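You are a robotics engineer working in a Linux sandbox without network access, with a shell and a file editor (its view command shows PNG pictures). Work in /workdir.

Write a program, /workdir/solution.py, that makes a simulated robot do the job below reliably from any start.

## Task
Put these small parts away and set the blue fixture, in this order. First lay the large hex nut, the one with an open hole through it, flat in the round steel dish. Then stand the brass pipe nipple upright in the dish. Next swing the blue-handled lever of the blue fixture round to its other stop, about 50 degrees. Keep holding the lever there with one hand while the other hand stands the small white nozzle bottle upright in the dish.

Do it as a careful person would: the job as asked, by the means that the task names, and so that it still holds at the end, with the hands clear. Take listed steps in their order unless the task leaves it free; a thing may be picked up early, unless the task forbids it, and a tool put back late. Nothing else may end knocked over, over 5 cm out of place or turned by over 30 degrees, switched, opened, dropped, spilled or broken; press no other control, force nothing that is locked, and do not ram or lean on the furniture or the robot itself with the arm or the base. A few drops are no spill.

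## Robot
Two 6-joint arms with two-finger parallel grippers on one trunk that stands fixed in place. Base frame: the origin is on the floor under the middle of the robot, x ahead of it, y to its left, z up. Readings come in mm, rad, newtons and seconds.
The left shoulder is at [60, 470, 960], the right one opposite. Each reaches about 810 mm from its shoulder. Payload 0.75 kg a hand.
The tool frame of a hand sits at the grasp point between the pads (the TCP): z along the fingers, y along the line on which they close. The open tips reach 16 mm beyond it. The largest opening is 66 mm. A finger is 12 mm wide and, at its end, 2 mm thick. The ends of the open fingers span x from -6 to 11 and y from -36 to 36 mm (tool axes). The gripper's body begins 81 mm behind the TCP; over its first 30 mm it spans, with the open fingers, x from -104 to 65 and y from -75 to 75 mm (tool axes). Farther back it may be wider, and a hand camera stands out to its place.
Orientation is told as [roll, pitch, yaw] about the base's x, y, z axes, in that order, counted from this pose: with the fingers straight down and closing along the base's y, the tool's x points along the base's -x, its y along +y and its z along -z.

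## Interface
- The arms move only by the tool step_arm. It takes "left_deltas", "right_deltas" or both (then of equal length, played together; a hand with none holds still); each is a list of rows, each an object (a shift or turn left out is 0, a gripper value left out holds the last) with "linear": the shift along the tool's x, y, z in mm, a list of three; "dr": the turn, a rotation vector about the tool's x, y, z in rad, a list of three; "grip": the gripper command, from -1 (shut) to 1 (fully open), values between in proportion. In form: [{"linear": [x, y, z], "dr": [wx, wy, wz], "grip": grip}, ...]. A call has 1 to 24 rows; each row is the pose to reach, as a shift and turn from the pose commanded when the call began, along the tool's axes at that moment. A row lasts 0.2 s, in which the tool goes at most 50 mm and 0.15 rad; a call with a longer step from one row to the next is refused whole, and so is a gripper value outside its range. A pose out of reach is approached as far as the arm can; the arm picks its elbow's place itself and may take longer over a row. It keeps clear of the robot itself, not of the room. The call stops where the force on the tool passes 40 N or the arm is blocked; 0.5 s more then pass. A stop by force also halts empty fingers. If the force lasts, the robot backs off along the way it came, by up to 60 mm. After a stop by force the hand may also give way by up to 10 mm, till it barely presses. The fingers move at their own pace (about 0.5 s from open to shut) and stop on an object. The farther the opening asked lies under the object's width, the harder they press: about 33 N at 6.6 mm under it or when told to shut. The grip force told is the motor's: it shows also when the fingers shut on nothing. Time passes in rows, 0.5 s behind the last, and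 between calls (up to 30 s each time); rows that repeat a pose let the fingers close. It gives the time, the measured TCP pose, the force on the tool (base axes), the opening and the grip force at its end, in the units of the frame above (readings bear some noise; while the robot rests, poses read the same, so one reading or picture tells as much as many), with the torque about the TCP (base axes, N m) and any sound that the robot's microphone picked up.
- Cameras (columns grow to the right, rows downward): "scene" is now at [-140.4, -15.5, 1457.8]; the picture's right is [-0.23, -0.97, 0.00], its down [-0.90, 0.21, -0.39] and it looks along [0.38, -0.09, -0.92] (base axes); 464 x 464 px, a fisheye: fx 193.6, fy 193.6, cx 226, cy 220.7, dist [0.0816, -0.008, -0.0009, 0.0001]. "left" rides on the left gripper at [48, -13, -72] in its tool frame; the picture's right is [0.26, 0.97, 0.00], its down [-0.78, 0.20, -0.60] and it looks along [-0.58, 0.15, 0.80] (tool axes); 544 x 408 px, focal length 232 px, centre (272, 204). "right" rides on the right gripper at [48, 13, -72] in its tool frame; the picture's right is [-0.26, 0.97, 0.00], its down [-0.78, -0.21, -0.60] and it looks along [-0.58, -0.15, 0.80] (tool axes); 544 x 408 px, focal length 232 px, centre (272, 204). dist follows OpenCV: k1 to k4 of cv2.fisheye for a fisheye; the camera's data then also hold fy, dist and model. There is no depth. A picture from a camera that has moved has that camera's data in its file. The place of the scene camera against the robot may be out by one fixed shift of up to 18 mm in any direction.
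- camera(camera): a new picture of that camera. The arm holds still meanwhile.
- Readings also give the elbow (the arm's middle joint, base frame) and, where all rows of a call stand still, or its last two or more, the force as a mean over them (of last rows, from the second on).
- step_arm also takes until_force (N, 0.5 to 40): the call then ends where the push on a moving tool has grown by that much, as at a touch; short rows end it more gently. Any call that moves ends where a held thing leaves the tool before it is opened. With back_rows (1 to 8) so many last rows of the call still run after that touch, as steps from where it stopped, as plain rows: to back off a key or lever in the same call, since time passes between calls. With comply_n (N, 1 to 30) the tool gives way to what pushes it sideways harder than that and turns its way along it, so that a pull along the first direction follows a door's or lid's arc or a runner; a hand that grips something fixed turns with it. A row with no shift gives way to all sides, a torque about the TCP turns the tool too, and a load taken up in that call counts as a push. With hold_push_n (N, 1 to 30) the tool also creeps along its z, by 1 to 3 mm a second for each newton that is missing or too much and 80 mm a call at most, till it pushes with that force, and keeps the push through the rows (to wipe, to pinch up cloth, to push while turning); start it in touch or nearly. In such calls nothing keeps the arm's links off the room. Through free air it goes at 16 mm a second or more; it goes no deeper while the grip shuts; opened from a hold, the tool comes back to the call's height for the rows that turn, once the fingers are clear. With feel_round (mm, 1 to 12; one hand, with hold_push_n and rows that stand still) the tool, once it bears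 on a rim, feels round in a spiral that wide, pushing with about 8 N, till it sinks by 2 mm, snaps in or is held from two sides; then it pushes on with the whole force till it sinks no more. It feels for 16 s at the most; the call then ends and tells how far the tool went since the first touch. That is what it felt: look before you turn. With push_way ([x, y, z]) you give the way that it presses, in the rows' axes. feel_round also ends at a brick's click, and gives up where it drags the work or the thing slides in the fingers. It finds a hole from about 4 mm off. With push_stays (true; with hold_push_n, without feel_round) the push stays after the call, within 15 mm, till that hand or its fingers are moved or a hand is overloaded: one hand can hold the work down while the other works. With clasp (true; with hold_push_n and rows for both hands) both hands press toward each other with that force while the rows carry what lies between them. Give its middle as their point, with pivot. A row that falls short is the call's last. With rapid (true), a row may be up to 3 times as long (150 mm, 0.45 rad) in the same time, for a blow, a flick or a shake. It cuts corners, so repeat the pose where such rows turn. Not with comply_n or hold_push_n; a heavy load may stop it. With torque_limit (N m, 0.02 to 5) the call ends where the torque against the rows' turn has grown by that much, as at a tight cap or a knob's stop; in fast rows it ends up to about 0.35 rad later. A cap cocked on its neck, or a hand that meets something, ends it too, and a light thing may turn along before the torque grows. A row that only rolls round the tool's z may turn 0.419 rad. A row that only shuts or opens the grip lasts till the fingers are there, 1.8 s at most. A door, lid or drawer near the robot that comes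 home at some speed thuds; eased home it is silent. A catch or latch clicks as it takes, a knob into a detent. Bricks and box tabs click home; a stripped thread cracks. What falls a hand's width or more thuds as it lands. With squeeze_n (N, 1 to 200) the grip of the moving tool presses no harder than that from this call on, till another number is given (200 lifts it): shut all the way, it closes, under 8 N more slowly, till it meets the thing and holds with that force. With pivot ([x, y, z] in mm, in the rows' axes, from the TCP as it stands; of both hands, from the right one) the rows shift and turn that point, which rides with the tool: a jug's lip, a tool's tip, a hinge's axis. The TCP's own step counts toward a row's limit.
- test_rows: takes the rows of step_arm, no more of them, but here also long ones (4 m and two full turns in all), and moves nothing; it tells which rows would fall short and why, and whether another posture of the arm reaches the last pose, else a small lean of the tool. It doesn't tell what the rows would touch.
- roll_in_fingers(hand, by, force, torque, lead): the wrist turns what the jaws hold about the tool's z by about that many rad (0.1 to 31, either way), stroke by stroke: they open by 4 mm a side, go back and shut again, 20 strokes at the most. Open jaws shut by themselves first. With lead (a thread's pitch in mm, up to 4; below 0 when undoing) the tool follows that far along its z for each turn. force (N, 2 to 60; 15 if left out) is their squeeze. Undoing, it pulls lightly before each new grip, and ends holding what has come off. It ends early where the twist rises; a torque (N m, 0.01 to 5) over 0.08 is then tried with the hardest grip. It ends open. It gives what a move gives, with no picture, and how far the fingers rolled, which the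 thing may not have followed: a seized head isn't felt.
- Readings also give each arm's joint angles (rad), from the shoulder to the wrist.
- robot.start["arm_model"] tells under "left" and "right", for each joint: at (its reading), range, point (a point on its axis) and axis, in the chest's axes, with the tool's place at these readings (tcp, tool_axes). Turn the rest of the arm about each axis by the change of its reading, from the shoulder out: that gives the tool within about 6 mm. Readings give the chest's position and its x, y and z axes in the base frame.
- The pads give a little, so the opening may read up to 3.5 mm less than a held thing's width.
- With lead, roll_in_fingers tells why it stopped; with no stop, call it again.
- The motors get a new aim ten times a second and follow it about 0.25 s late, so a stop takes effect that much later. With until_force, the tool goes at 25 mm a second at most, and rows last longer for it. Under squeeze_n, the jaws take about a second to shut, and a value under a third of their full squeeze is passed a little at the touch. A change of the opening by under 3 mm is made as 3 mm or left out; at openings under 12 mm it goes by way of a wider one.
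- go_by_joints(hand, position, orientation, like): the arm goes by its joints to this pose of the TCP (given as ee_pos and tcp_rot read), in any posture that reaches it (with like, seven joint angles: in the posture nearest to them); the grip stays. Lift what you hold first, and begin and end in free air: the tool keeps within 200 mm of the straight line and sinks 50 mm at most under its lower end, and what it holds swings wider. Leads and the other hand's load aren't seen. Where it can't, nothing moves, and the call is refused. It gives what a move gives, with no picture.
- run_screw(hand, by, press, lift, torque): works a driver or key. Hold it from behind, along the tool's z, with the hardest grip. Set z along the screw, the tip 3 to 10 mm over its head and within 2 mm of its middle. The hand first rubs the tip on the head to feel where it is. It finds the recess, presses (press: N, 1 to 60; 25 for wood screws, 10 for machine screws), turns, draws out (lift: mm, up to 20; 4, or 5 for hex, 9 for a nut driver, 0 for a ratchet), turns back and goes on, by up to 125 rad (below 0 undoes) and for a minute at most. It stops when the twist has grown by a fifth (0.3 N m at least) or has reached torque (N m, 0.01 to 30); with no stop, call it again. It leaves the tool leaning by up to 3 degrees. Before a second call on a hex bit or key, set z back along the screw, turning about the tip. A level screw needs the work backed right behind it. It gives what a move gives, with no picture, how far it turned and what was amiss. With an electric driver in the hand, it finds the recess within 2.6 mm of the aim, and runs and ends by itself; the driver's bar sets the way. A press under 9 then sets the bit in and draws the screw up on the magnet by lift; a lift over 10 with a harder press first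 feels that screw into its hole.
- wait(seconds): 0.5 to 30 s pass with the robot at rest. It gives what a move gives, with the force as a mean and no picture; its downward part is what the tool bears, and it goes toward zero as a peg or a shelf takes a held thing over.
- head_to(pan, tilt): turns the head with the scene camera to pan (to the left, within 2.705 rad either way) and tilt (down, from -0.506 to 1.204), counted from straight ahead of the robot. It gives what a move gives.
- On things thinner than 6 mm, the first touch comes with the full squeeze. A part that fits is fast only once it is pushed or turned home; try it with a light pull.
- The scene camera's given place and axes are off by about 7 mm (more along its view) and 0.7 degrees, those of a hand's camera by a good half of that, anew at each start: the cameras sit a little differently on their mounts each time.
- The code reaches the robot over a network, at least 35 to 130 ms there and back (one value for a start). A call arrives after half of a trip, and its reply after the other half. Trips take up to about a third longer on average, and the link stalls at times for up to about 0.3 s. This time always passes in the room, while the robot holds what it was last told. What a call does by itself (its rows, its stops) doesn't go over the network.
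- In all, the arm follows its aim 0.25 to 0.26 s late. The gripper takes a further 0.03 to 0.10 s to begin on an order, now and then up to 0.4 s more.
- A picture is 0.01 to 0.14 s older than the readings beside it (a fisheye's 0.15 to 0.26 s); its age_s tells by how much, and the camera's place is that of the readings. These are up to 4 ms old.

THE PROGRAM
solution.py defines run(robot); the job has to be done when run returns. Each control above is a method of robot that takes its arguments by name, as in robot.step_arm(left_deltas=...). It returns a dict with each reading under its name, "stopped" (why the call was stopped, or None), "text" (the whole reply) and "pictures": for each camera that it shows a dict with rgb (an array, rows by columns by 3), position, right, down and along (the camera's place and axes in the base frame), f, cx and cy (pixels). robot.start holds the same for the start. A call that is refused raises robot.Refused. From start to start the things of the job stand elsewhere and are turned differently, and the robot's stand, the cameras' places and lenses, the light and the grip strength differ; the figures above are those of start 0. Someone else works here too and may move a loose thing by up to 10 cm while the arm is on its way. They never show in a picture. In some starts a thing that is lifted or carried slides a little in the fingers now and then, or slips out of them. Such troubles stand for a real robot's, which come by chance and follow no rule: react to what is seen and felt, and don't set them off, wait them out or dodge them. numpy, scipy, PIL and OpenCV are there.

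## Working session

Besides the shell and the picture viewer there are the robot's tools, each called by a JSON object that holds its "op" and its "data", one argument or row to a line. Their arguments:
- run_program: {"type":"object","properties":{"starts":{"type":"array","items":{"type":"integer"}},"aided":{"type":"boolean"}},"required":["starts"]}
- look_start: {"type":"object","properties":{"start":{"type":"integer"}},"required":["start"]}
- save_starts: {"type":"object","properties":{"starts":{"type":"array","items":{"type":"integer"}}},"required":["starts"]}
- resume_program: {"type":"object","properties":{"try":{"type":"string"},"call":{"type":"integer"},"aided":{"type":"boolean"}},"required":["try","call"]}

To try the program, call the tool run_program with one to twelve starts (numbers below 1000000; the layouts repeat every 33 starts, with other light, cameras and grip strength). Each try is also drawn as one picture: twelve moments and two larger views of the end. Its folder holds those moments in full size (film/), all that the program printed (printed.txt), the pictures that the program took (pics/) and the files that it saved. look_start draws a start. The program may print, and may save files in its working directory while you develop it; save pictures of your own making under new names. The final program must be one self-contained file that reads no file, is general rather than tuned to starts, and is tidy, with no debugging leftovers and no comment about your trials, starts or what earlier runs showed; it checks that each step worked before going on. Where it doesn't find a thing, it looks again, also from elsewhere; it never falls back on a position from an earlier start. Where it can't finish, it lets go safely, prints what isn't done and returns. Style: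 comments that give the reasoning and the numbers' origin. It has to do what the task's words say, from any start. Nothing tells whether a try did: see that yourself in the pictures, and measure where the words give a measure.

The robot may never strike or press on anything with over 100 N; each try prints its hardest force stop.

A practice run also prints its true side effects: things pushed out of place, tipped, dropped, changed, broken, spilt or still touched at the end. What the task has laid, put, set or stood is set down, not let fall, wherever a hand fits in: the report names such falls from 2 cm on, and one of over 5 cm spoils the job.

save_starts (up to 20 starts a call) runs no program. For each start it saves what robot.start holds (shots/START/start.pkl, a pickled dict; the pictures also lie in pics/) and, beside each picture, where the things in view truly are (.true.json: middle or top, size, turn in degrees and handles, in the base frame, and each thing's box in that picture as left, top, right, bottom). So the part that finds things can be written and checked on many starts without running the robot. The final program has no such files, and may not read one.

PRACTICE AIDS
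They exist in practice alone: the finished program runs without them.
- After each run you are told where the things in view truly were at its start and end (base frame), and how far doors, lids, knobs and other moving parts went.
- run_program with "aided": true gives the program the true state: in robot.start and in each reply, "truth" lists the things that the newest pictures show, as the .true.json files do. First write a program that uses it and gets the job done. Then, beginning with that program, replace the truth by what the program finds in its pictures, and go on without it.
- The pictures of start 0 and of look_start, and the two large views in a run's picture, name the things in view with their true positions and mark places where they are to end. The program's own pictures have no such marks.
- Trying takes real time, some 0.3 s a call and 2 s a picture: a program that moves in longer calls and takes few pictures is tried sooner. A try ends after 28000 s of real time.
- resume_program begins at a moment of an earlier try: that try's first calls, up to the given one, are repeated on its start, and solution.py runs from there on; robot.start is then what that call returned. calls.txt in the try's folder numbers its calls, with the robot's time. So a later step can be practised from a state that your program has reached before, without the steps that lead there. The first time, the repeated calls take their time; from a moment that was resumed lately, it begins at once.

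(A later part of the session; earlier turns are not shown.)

{"op": "run_program", "data": {
  "starts": [311,312,313,314,315,316,317,318,319,320,321,322],
  "aided": false
}}

```text
start 311: the program ran to its end; ended at 240 s after 139 calls; force stops 0; side effects: none; picture: runs/022_start311/film.png
truly, at the start (base frame, mm): heavy hex nut middle [540.0, 458.0, 888.0], turned -51.0 degrees; steel sorting dish middle [360.0, 310.0, 901.0], turned 160.0 degrees; brass pipe nipple middle [708.0, 492.0, 903.0], turned 87.0 degrees; blue holding fixture swing arm middle [528.0, -358.0, 896.0], turned to 0.0 degrees (shut 0.0, open 50.0); thread lock bottle middle [340.0, -100.0, 1002.0], turned 90.0 degrees; hammer middle [565.0, 80.0, 896.0], turned 94.0 degrees
truly, at the end (base frame, mm): heavy hex nut middle [387.0, 327.0, 892.0], turned -49.0 degrees; steel sorting dish middle [360.0, 310.0, 901.0], turned 160.0 degrees; brass pipe nipple middle [364.0, 279.0, 907.0], turned 56.0 degrees; blue holding fixture swing arm middle [553.0, -297.0, 896.0], turned to 50.0 degrees (shut 0.0, open 50.0); thread lock bottle middle [335.0, 325.0, 921.0], turned 92.0 degrees; hammer middle [565.0, 80.0, 896.0], turned 94.0 degrees; impact driver middle [604.0, 601.0, 1031.0], turned -22.0 degrees; battery pack middle [613.0, 597.0, 901.0], turned -22.0 degrees; small combination spanner middle [820.0, 1.0, 899.0], turned 110.0 degrees; build record pad middle [870.0, 0.0, 888.0], turned 98.0 degrees
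truly, parts that move: blue holding fixture swing arm turns from 0 (shut) to 50 (open) degrees: 0 at the start, 0 to 50 on the way, 50 at the end; impact driver trigger slides from 0 (shut) to 6 (open) mm: -0 at the start, -0 to -0 on the way, -0 at the end; impact driver socket turns from 0 (shut) to 360 (open) degrees: 0 at the start, 0 to 0 on the way, 0 at the end; impact driver battery catch turns from 0 (shut) to 12 (open) degrees: -0 at the start, -0 to -0 on the way, -0 at the end
The nut, the nipple and the bottle are in the dish, and the lever is at its other stop.

start 312: the program ran to its end; ended at 263 s after 148 calls; force stops 0; side effects: none; picture: runs/022_start312/film.png
truly, at the start (base frame, mm): heavy hex nut middle [604.0, 381.0, 888.0], turned 5.0 degrees; steel sorting dish middle [441.0, 264.0, 901.0], turned 118.0 degrees; blue holding fixture swing arm middle [527.0, -458.0, 896.0], turned to 0.0 degrees (shut 0.0, open 50.0); thread lock bottle middle [340.0, -200.0, 1002.0], turned 90.0 degrees; impact driver middle [604.0, 501.0, 1031.0], turned -22.0 degrees; gearbox housing middle [577.0, 917.0, 1226.0], turned 90.0 degrees; battery pack middle [613.0, 497.0, 901.0], turned -22.0 degrees; hammer middle [565.0, -20.0, 896.0], turned 94.0 degrees
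truly, at the end (base frame, mm): heavy hex nut middle [464.0, 286.0, 892.0], turned 7.0 degrees; steel sorting dish middle [438.0, 267.0, 901.0], turned 121.0 degrees; brass pipe nipple middle [442.0, 239.0, 907.0], turned -93.0 degrees; blue holding fixture swing arm middle [553.0, -397.0, 896.0], turned to 50.0 degrees (shut 0.0, open 50.0); thread lock bottle middle [412.0, 282.0, 921.0], turned 66.0 degrees; hammer middle [565.0, -20.0, 896.0], turned 94.0 degrees; pipe plug middle [654.0, 391.0, 894.0], turned -10.0 degrees; impact driver middle [604.0, 501.0, 1031.0], turned -22.0 degrees; battery pack middle [613.0, 497.0, 901.0], turned -22.0 degrees; small combination spanner middle [820.0, -99.0, 899.0], turned 110.0 degrees
truly, parts that move: blue holding fixture swing arm turns from 0 (shut) to 50 (open) degrees: 0 at the start, 0 to 50 on the way, 50 at the end; impact driver trigger slides from 0 (shut) to 6 (open) mm: -0 at the start, -0 to -0 on the way, -0 at the end; impact driver socket turns from 0 (shut) to 360 (open) degrees: 0 at the start, 0 to 0 on the way, 0 at the end; impact driver battery catch turns from 0 (shut) to 12 (open) degrees: -0 at the start, -0 to -0 on the way, -0 at the end
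The nut, the nipple and the bottle are in the dish, and the lever is at its other stop.

start 313: the program ran to its end; ended at 225 s after 130 calls; force stops 0; side effects: none; picture: runs/022_start313/film.png
truly, at the start (base frame, mm): heavy hex nut middle [657.0, 206.0, 888.0], turned -177.0 degrees; steel sorting dish middle [456.0, 269.0, 901.0], turned -69.0 degrees; brass pipe nipple middle [733.0, 391.0, 903.0], turned -27.0 degrees; blue holding fixture swing arm middle [527.0, -458.0, 896.0], turned to 0.0 degrees (shut 0.0, open 50.0); thread lock bottle middle [340.0, -200.0, 1002.0], turned 90.0 degrees; impact driver middle [604.0, 501.0, 1031.0], turned -22.0 degrees; gearbox housing middle [577.0, 917.0, 1226.0], turned 90.0 degrees; battery pack middle [613.0, 497.0, 901.0], turned -22.0 degrees; impact driver socket middle [681.0, 470.0, 1105.0], turned to 0.0 degrees (shut 0.0, open 360.0)
truly, at the end (base frame, mm): heavy hex nut middle [487.0, 288.0, 892.0], turned -158.0 degrees; steel sorting dish middle [456.0, 269.0, 901.0], turned -69.0 degrees; brass pipe nipple middle [457.0, 247.0, 907.0], turned -28.0 degrees; blue holding fixture swing arm middle [553.0, -397.0, 896.0], turned to 50.0 degrees (shut 0.0, open 50.0); thread lock bottle middle [429.0, 284.0, 921.0], turned 56.0 degrees; hammer middle [565.0, -20.0, 896.0], turned 94.0 degrees; impact driver middle [604.0, 501.0, 1031.0], turned -22.0 degrees; battery pack middle [613.0, 497.0, 901.0], turned -22.0 degrees; impact driver socket middle [681.0, 470.0, 1105.0], turned to 0.0 degrees (shut 0.0, open 360.0); small combination spanner middle [820.0, -99.0, 899.0], turned 110.0 degrees
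truly, parts that move: blue holding fixture swing arm turns from 0 (shut) to 50 (open) degrees: 0 at the start, 0 to 50 on the way, 50 at the end; impact driver socket turns from 0 (shut) to 360 (open) degrees: 0 at the start, 0 to 0 on the way, 0 at the end; impact driver trigger slides from 0 (shut) to 6 (open) mm: -0 at the start, -0 to -0 on the way, -0 at the end; impact driver battery catch turns from 0 (shut) to 12 (open) degrees: -0 at the start, -0 to -0 on the way, -0 at the end
The nut, the nipple and the bottle are in the dish, and the lever is at its other stop.

start 314: the program ran to its end; ended at 234 s after 131 calls; force stops 0; side effects: none; picture: runs/022_start314/film.png
truly, at the start (base frame, mm): steel sorting dish middle [419.0, 373.0, 901.0], turned -1.0 degrees; brass pipe nipple middle [809.0, 433.0, 903.0], turned 99.0 degrees; blue holding fixture swing arm middle [527.0, -358.0, 896.0], turned to 0.0 degrees (shut 0.0, open 50.0); thread lock bottle middle [340.0, -100.0, 1002.0], turned 90.0 degrees; impact driver middle [604.0, 601.0, 1031.0], turned -22.0 degrees; battery pack middle [613.0, 597.0, 901.0], turned -22.0 degrees; hammer middle [565.0, 80.0, 896.0], turned 94.0 degrees; impact driver socket middle [681.0, 570.0, 1105.0], turned to 0.0 degrees (shut 0.0, open 360.0)
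truly, at the end (base frame, mm): heavy hex nut middle [446.0, 398.0, 892.0], turned 46.0 degrees; steel sorting dish middle [419.0, 373.0, 901.0], turned -1.0 degrees; brass pipe nipple middle [426.0, 344.0, 907.0], turned 138.0 degrees; blue holding fixture swing arm middle [553.0, -297.0, 896.0], turned to 50.0 degrees (shut 0.0, open 50.0); thread lock bottle middle [391.0, 382.0, 921.0], turned 112.0 degrees; hammer middle [565.0, 80.0, 896.0], turned 94.0 degrees; impact driver middle [604.0, 601.0, 1031.0], turned -22.0 degrees; pipe plug middle [654.0, 491.0, 894.0], turned -10.0 degrees; battery pack middle [613.0, 597.0, 901.0], turned -22.0 degrees; impact driver socket middle [681.0, 570.0, 1105.0], turned to 0.0 degrees (shut 0.0, open 360.0); small combination spanner middle [820.0, 1.0, 899.0], turned 110.0 degrees
truly, parts that move: blue holding fixture swing arm turns from 0 (shut) to 50 (open) degrees: 0 at the start, 0 to 50 on the way, 50 at the end; impact driver socket turns from 0 (shut) to 360 (open) degrees: 0 at the start, 0 to 0 on the way, 0 at the end; impact driver trigger slides from 0 (shut) to 6 (open) mm: -0 at the start, -0 to -0 on the way, -0 at the end; impact driver battery catch turns from 0 (shut) to 12 (open) degrees: -0 at the start, -0 to -0 on the way, -0 at the end
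The nut, the nipple and the bottle are in the dish, and the lever is at its other stop.

start 315: the program ran to its end; ended at 224 s after 130 calls; force stops 0; side effects: none; picture: runs/022_start315/film.png
truly, at the start (base frame, mm): heavy hex nut middle [605.0, 490.0, 888.0], turned 116.0 degrees; steel sorting dish middle [370.0, 336.0, 901.0], turned -159.0 degrees; brass pipe nipple middle [749.0, 574.0, 903.0], turned 42.0 degrees; blue holding fixture swing arm middle [527.0, -308.0, 896.0], turned to 0.0 degrees (shut 0.0, open 50.0); thread lock bottle middle [340.0, -50.0, 1002.0], turned 90.0 degrees; impact driver middle [604.0, 651.0, 1031.0], turned -22.0 degrees; battery pack middle [613.0, 647.0, 901.0], turned -22.0 degrees
truly, at the end (base frame, mm): heavy hex nut middle [395.0, 354.0, 892.0], turned 126.0 degrees; steel sorting dish middle [370.0, 336.0, 901.0], turned -159.0 degrees; brass pipe nipple middle [372.0, 305.0, 907.0], turned 51.0 degrees; blue holding fixture swing arm middle [553.0, -247.0, 896.0], turned to 50.0 degrees (shut 0.0, open 50.0); thread lock bottle middle [344.0, 349.0, 921.0], turned 140.0 degrees; hammer middle [565.0, 130.0, 896.0], turned 94.0 degrees; impact driver middle [604.0, 651.0, 1031.0], turned -22.0 degrees; battery pack middle [613.0, 647.0, 901.0], turned -22.0 degrees; small combination spanner middle [820.0, 51.0, 899.0], turned 110.0 degrees; impact driver socket middle [681.0, 620.0, 1105.0], turned to 0.0 degrees (shut 0.0, open 360.0)
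truly, parts that move: blue holding fixture swing arm turns from 0 (shut) to 50 (open) degrees: 0 at the start, 0 to 50 on the way, 50 at the end; impact driver trigger slides from 0 (shut) to 6 (open) mm: -0 at the start, -0 to -0 on the way, -0 at the end; impact driver socket turns from 0 (shut) to 360 (open) degrees: 0 at the start, 0 to 0 on the way, 0 at the end; impact driver battery catch turns from 0 (shut) to 12 (open) degrees: -0 at the start, -0 to -0 on the way, -0 at the end
The nut, the nipple and the bottle are in the dish, and the lever is at its other stop.

start 316: the program ran to its end; ended at 228 s after 130 calls; force stops 0; side effects: none; picture: runs/022_start316/film.png
truly, at the start (base frame, mm): heavy hex nut middle [725.0, 334.0, 888.0], turned -52.0 degrees; steel sorting dish middle [368.0, 111.0, 901.0], turned 1.0 degrees; brass pipe nipple middle [712.0, 400.0, 903.0], turned -94.0 degrees; blue holding fixture swing arm middle [527.0, -408.0, 896.0], turned to 0.0 degrees (shut 0.0, open 50.0); thread lock bottle middle [340.0, -150.0, 1002.0], turned 90.0 degrees; impact driver middle [604.0, 551.0, 1031.0], turned -22.0 degrees; battery pack middle [613.0, 547.0, 901.0], turned -22.0 degrees; impact driver socket middle [681.0, 520.0, 1105.0], turned to 0.0 degrees (shut 0.0, open 360.0); gearbox housing middle [577.0, 967.0, 1226.0], turned 90.0 degrees
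truly, at the end (base frame, mm): heavy hex nut middle [404.0, 116.0, 892.0], turned -57.0 degrees; steel sorting dish middle [368.0, 111.0, 901.0], turned 1.0 degrees; brass pipe nipple middle [356.0, 76.0, 907.0], turned 127.0 degrees; blue holding fixture swing arm middle [553.0, -347.0, 896.0], turned to 50.0 degrees (shut 0.0, open 50.0); thread lock bottle middle [351.0, 127.0, 921.0], turned 75.0 degrees; hammer middle [565.0, 30.0, 896.0], turned 94.0 degrees; small combination spanner middle [820.0, -49.0, 899.0], turned 110.0 degrees
truly, parts that move: blue holding fixture swing arm turns from 0 (shut) to 50 (open) degrees: 0 at the start, 0 to 50 on the way, 50 at the end; impact driver socket turns from 0 (shut) to 360 (open) degrees: 0 at the start, 0 to 0 on the way, 0 at the end; impact driver trigger slides from 0 (shut) to 6 (open) mm: -0 at the start, -0 to -0 on the way, -0 at the end; impact driver battery catch turns from 0 (shut) to 12 (open) degrees: -0 at the start, -0 to -0 on the way, -0 at the end
The nut, the nipple and the bottle are in the dish, and the lever is at its other stop.

start 317: the program ran to its end; ended at 212 s after 130 calls; force stops 1, the hardest at 40 N; side effects: none; picture: runs/022_start317/film.png
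truly, at the start (base frame, mm): heavy hex nut middle [697.0, 437.0, 888.0], turned 114.0 degrees; steel sorting dish middle [370.0, 396.0, 901.0], turned 65.0 degrees; brass pipe nipple middle [624.0, 455.0, 903.0], turned 77.0 degrees; blue holding fixture swing arm middle [527.0, -308.0, 896.0], turned to 0.0 degrees (shut 0.0, open 50.0); thread lock bottle middle [340.0, -50.0, 1002.0], turned 90.0 degrees; impact driver middle [604.0, 651.0, 1031.0], turned -22.0 degrees; battery pack middle [613.0, 647.0, 901.0], turned -22.0 degrees
truly, at the end (base frame, mm): heavy hex nut middle [391.0, 415.0, 892.0], turned 125.0 degrees; steel sorting dish middle [370.0, 396.0, 901.0], turned 65.0 degrees; brass pipe nipple middle [382.0, 360.0, 907.0], turned 26.0 degrees; blue holding fixture swing arm middle [553.0, -247.0, 896.0], turned to 50.0 degrees (shut 0.0, open 50.0); thread lock bottle middle [341.0, 403.0, 921.0], turned 136.0 degrees; hammer middle [565.0, 130.0, 896.0], turned 94.0 degrees; impact driver middle [604.0, 651.0, 1031.0], turned -22.0 degrees; pipe plug middle [654.0, 541.0, 894.0], turned -10.0 degrees; battery pack middle [613.0, 647.0, 901.0], turned -22.0 degrees; impact driver socket middle [681.0, 620.0, 1105.0], turned to 0.0 degrees (shut 0.0, open 360.0); small combination spanner middle [820.0, 51.0, 899.0], turned 110.0 degrees; build record pad middle [870.0, 50.0, 888.0], turned 98.0 degrees
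truly, parts that move: blue holding fixture swing arm turns from 0 (shut) to 50 (open) degrees: 0 at the start, 0 to 50 on the way, 50 at the end; impact driver trigger slides from 0 (shut) to 6 (open) mm: -0 at the start, -0 to -0 on the way, -0 at the end; impact driver socket turns from 0 (shut) to 360 (open) degrees: 0 at the start, 0 to 0 on the way, 0 at the end; impact driver battery catch turns from 0 (shut) to 12 (open) degrees: -0 at the start, -0 to -0 on the way, -0 at the end
The nut, the nipple and the bottle are in the dish, and the lever is at its other stop.

start 318: the program ran to its end; ended at 231 s after 131 calls; force stops 0; side effects: none; picture: runs/022_start318/film.png
truly, at the start (base frame, mm): heavy hex nut middle [506.0, 461.0, 888.0], turned 63.0 degrees; steel sorting dish middle [366.0, 215.0, 901.0], turned -174.0 degrees; brass pipe nipple middle [739.0, 357.0, 903.0], turned -73.0 degrees; blue holding fixture swing arm middle [527.0, -358.0, 896.0], turned to 0.0 degrees (shut 0.0, open 50.0); thread lock bottle middle [340.0, -100.0, 1002.0], turned 90.0 degrees; hammer middle [565.0, 80.0, 896.0], turned 94.0 degrees
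truly, at the end (base frame, mm): heavy hex nut middle [393.0, 224.0, 892.0], turned 39.0 degrees; steel sorting dish middle [366.0, 215.0, 901.0], turned -174.0 degrees; brass pipe nipple middle [361.0, 181.0, 907.0], turned -163.0 degrees; blue holding fixture swing arm middle [553.0, -297.0, 896.0], turned to 50.0 degrees (shut 0.0, open 50.0); thread lock bottle middle [342.0, 233.0, 921.0], turned 139.0 degrees; hammer middle [565.0, 80.0, 896.0], turned 94.0 degrees; small combination spanner middle [820.0, 1.0, 899.0], turned 110.0 degrees
truly, parts that move: blue holding fixture swing arm turns from 0 (shut) to 50 (open) degrees: 0 at the start, 0 to 50 on the way, 50 at the end; impact driver trigger slides from 0 (shut) to 6 (open) mm: -0 at the start, -0 to -0 on the way, -0 at the end; impact driver socket turns from 0 (shut) to 360 (open) degrees: 0 at the start, 0 to 0 on the way, 0 at the end; impact driver battery catch turns from 0 (shut) to 12 (open) degrees: -0 at the start, -0 to -0 on the way, -0 at the end
The nut, the nipple and the bottle are in the dish, and the lever is at its other stop.

start 319: the program ran to its end; ended at 250 s after 149 calls; force stops 0; side effects: none; picture: runs/022_start319/film.png
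truly, at the start (base frame, mm): heavy hex nut middle [553.0, 343.0, 888.0], turned 152.0 degrees; steel sorting dish middle [385.0, 311.0, 901.0], turned 2.0 degrees; brass pipe nipple middle [718.0, 357.0, 903.0], turned -89.0 degrees; blue holding fixture swing arm middle [527.0, -358.0, 896.0], turned to 0.0 degrees (shut 0.0, open 50.0); thread lock bottle middle [340.0, -100.0, 1002.0], turned 90.0 degrees; hammer middle [565.0, 80.0, 896.0], turned 94.0 degrees
truly, at the end (base frame, mm): heavy hex nut middle [411.0, 328.0, 892.0], turned -172.0 degrees; steel sorting dish middle [385.0, 311.0, 901.0], turned 2.0 degrees; brass pipe nipple middle [390.0, 276.0, 907.0], turned -151.0 degrees; blue holding fixture swing arm middle [553.0, -297.0, 896.0], turned to 50.0 degrees (shut 0.0, open 50.0); thread lock bottle middle [360.0, 323.0, 921.0], turned 96.0 degrees; hammer middle [565.0, 80.0, 896.0], turned 94.0 degrees; pipe plug middle [654.0, 491.0, 894.0], turned -10.0 degrees; impact driver middle [604.0, 601.0, 1031.0], turned -22.0 degrees; battery pack middle [613.0, 597.0, 901.0], turned -22.0 degrees; impact driver socket middle [681.0, 570.0, 1105.0], turned to 0.0 degrees (shut 0.0, open 360.0); small combination spanner middle [820.0, 1.0, 899.0], turned 110.0 degrees; build record pad middle [870.0, 0.0, 888.0], turned 98.0 degrees
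truly, parts that move: blue holding fixture swing arm turns from 0 (shut) to 50 (open) degrees: 0 at the start, 0 to 50 on the way, 50 at the end; impact driver socket turns from 0 (shut) to 360 (open) degrees: 0 at the start, 0 to 0 on the way, 0 at the end; impact driver trigger slides from 0 (shut) to 6 (open) mm: -0 at the start, -0 to -0 on the way, -0 at the end; impact driver battery catch turns from 0 (shut) to 12 (open) degrees: -0 at the start, -0 to -0 on the way, -0 at the end
The nut, the nipple and the bottle are in the dish, and the lever is at its other stop.

start 320: the program ran to its end; ended at 232 s after 142 calls; force stops 1, the hardest at 40 N; side effects: none; picture: runs/022_start320/film.png
truly, at the start (base frame, mm): heavy hex nut middle [620.0, 423.0, 888.0], turned 175.0 degrees; steel sorting dish middle [455.0, 208.0, 901.0], turned -91.0 degrees; brass pipe nipple middle [691.0, 347.0, 903.0], turned 4.0 degrees; blue holding fixture swing arm middle [577.0, -358.0, 896.0], turned to 0.0 degrees (shut 0.0, open 50.0); thread lock bottle middle [390.0, -100.0, 1002.0], turned 90.0 degrees; hammer middle [615.0, 80.0, 896.0], turned 94.0 degrees
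truly, at the end (base frame, mm): heavy hex nut middle [482.0, 220.0, 892.0], turned -168.0 degrees; steel sorting dish middle [455.0, 208.0, 901.0], turned -91.0 degrees; brass pipe nipple middle [453.0, 173.0, 907.0], turned -37.0 degrees; blue holding fixture swing arm middle [603.0, -297.0, 896.0], turned to 50.0 degrees (shut 0.0, open 50.0); thread lock bottle middle [429.0, 223.0, 921.0], turned 144.0 degrees; hammer middle [615.0, 80.0, 896.0], turned 94.0 degrees; pipe plug middle [704.0, 491.0, 894.0], turned -10.0 degrees; small combination spanner middle [870.0, 1.0, 899.0], turned 110.0 degrees; impact driver middle [654.0, 601.0, 1031.0], turned -22.0 degrees; build record pad middle [920.0, 0.0, 888.0], turned 98.0 degrees
truly, parts that move: blue holding fixture swing arm turns from 0 (shut) to 50 (open) degrees: 0 at the start, 0 to 50 on the way, 50 at the end; impact driver trigger slides from 0 (shut) to 6 (open) mm: -0 at the start, -0 to -0 on the way, -0 at the end; impact driver socket turns from 0 (shut) to 360 (open) degrees: 0 at the start, 0 to 0 on the way, 0 at the end; impact driver battery catch turns from 0 (shut) to 12 (open) degrees: -0 at the start, -0 to -0 on the way, -0 at the end
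The nut, the nipple and the bottle are in the dish, and the lever is at its other stop.

start 321: the program ran to its end; ended at 251 s after 158 calls; force stops 0; side effects: none; picture: runs/022_start321/film.png
truly, at the start (base frame, mm): heavy hex nut middle [636.0, 318.0, 888.0], turned 111.0 degrees; steel sorting dish middle [366.0, 139.0, 901.0], turned 57.0 degrees; brass pipe nipple middle [539.0, 400.0, 903.0], turned -5.0 degrees; blue holding fixture swing arm middle [527.0, -408.0, 896.0], turned to 0.0 degrees (shut 0.0, open 50.0); thread lock bottle middle [340.0, -150.0, 1002.0], turned 90.0 degrees; impact driver middle [604.0, 551.0, 1031.0], turned -22.0 degrees; battery pack middle [613.0, 547.0, 901.0], turned -22.0 degrees; impact driver socket middle [681.0, 520.0, 1105.0], turned to 0.0 degrees (shut 0.0, open 360.0)
truly, at the end (base frame, mm): heavy hex nut middle [396.0, 144.0, 892.0], turned 90.0 degrees; steel sorting dish middle [366.0, 139.0, 901.0], turned 57.0 degrees; brass pipe nipple middle [359.0, 108.0, 907.0], turned -35.0 degrees; blue holding fixture swing arm middle [553.0, -347.0, 896.0], turned to 50.0 degrees (shut 0.0, open 50.0); thread lock bottle middle [353.0, 152.0, 921.0], turned 80.0 degrees; hammer middle [565.0, 30.0, 896.0], turned 94.0 degrees; small combination spanner middle [820.0, -49.0, 899.0], turned 110.0 degrees; pipe plug middle [654.0, 441.0, 894.0], turned -10.0 degrees
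truly, parts that move: blue holding fixture swing arm turns from 0 (shut) to 50 (open) degrees: 0 at the start, 0 to 50 on the way, 50 at the end; impact driver socket turns from 0 (shut) to 360 (open) degrees: 0 at the start, 0 to 0 on the way, 0 at the end; impact driver trigger slides from 0 (shut) to 6 (open) mm: -0 at the start, -0 to -0 on the way, -0 at the end; impact driver battery catch turns from 0 (shut) to 12 (open) degrees: -0 at the start, -0 to -0 on the way, -0 at the end
The nut, the nipple and the bottle are in the dish, and the lever is at its other stop.

start 322: the program ran to its end; ended at 217 s after 129 calls; force stops 0; side effects: none; picture: runs/022_start322/film.png
truly, at the start (base frame, mm): heavy hex nut middle [636.0, 418.0, 888.0], turned 140.0 degrees; steel sorting dish middle [362.0, 170.0, 901.0], turned 4.0 degrees; brass pipe nipple middle [724.0, 332.0, 903.0], turned 89.0 degrees; blue holding fixture swing arm middle [527.0, -358.0, 896.0], turned to 0.0 degrees (shut 0.0, open 50.0); thread lock bottle middle [340.0, -100.0, 1002.0], turned 90.0 degrees; hammer middle [565.0, 80.0, 896.0], turned 94.0 degrees
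truly, at the end (base frame, mm): heavy hex nut middle [393.0, 178.0, 892.0], turned 109.0 degrees; steel sorting dish middle [362.0, 170.0, 901.0], turned 3.0 degrees; brass pipe nipple middle [354.0, 137.0, 907.0], turned 11.0 degrees; blue holding fixture swing arm middle [553.0, -297.0, 896.0], turned to 50.0 degrees (shut 0.0, open 50.0); thread lock bottle middle [339.0, 191.0, 921.0], turned 149.0 degrees; hammer middle [565.0, 80.0, 896.0], turned 94.0 degrees; small combination spanner middle [820.0, 1.0, 899.0], turned 110.0 degrees; build record pad middle [870.0, 0.0, 888.0], turned 98.0 degrees
truly, parts that move: blue holding fixture swing arm turns from 0 (shut) to 50 (open) degrees: 0 at the start, 0 to 50 on the way, 50 at the end; impact driver socket turns from 0 (shut) to 360 (open) degrees: 0 at the start, 0 to 0 on the way, 0 at the end; impact driver trigger slides from 0 (shut) to 6 (open) mm: -0 at the start, -0 to -0 on the way, -0 at the end; impact driver battery catch turns from 0 (shut) to 12 (open) degrees: -0 at the start, -0 to -0 on the way, -0 at the end
The nut, the nipple and the bottle are in the dish, and the lever is at its other stop.
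```

View /workdir/runs/022_start312/film.png

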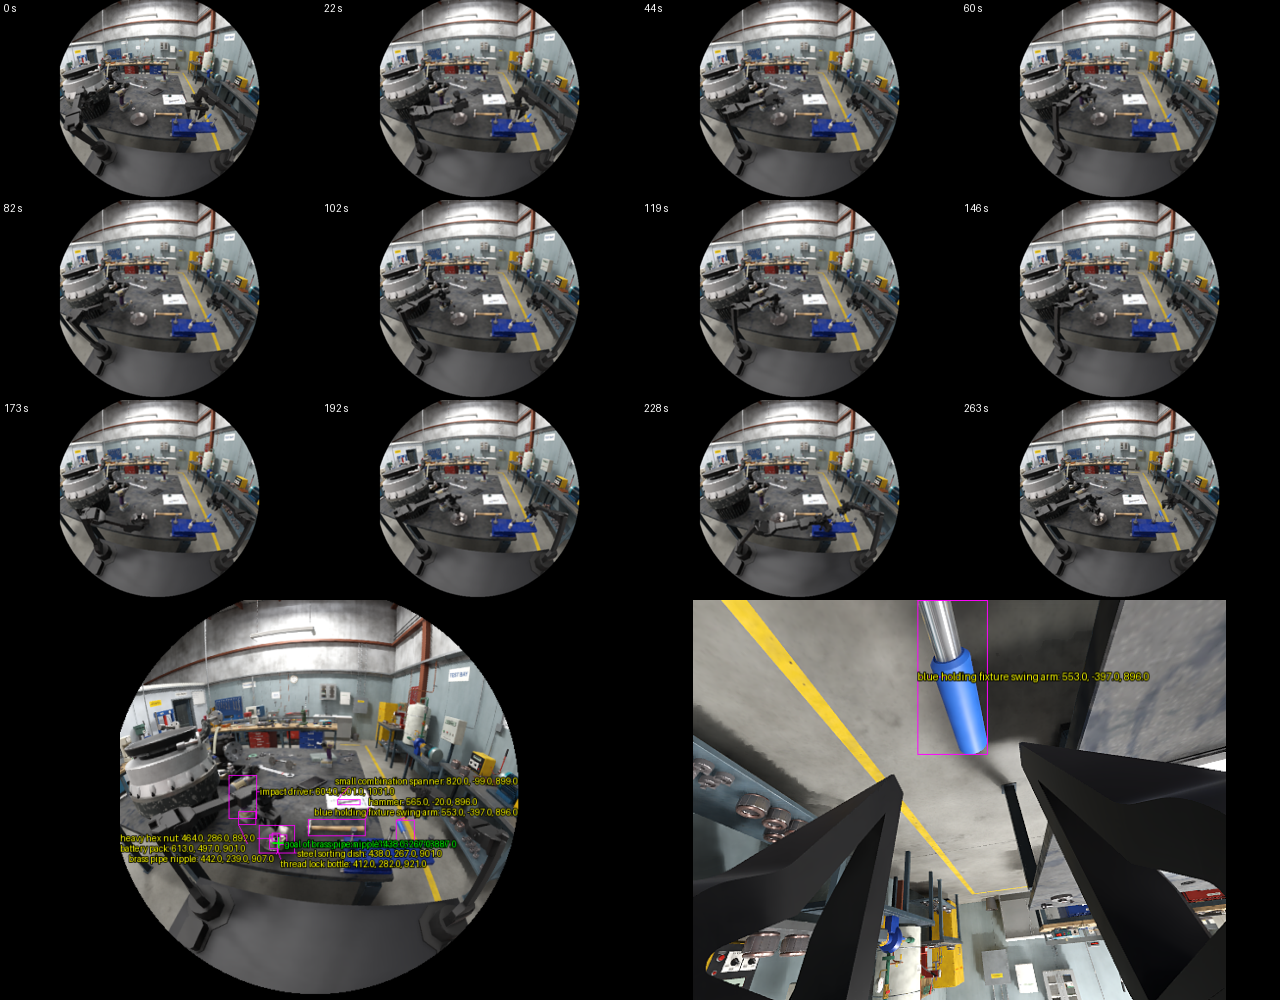

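```bash
cd /workdir && ls runs/022_start312 && for s in 317 320; do grep -n -i -E "stop|force" runs/022_start$s/calls.txt | head -5; done; head -5 runs/022_start312/calls.txt; grep -il thud runs/022_*/calls.txt
```

```text
calls.txt
film
film.png
pics
printed.txt
solution.py
1 4.2 s step_arm
2 4.2 s camera
3 6.6 s step_arm
4 6.7 s camera
5 8.4 s step_arm
```

```bash
cd /workdir && cat > dev/last.py <<'E'
import sys,glob,cv2,numpy as np
tiles=[]
for d in sorted(glob.glob(f'/workdir/runs/{sys.argv[1]}_start*')):
    f=sorted(glob.glob(d+'/pics/*left*.png'))[-1]
    im=cv2.imread(f)[0:300,92:452].copy()
    cv2.putText(im,d.split('start')[-1],(5,20),0,0.7,(0,255,255),2); tiles.append(im)
while len(tiles)%4: tiles.append(tiles[0]*0)
cv2.imwrite('/workdir/v/a.png',np.vstack([np.hstack(tiles[k:k+4]) for k in range(0,len(tiles),4)]))
E
python3 dev/last.py 022; ls runs/022_start312/pics | head -100 | tr '\n' ' '
```

```text
000_left.json 000_left.png 000_right.json 000_right.png 000_scene.json 000_scene.png 002_left.json 002_left.png 005_left.json 005_left.png 007_left.json 007_left.png 009_left.json 009_left.png 012_left.json 012_left.png 014_left.json 014_left.png 017_left.json 017_left.png 019_left.json 019_left.png 022_right.json 022_right.png 024_right.json 024_right.png 026_right.json 026_right.png 029_right.json 029_right.png 031_right.json 031_right.png 034_right.json 034_right.png 037_left.json 037_left.png 040_left.json 040_left.png 043_left.json 043_left.png 046_left.json 046_left.png 052_left.json 052_left.png 055_left.json 055_left.png 058_left.json 058_left.png 061_left.json 061_left.png 064_left.json 064_left.png 067_left.json 067_left.png 070_left.json 070_left.png 072_left.json 072_left.png 077_left.json 077_left.png 080_left.json 080_left.png 082_left.json 082_left.png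 093_left.json 093_left.png 096_left.json 096_left.png 099_left.json 099_left.png 101_left.json 101_left.png 104_left.json 104_left.png 107_left.json 107_left.png 110_left.json 110_left.png 112_left.json 112_left.png 123_left.json 123_left.png 126_right.json 126_right.png 128_right.json 128_right.png 146_left.json 146_left.png 149_left.json 149_left.png 151_left.json 151_left.png 153_left.json 153_left.png 157_left.json 157_left.png 160_left.json 160_left.png 162_left.json 162_left.png 
```

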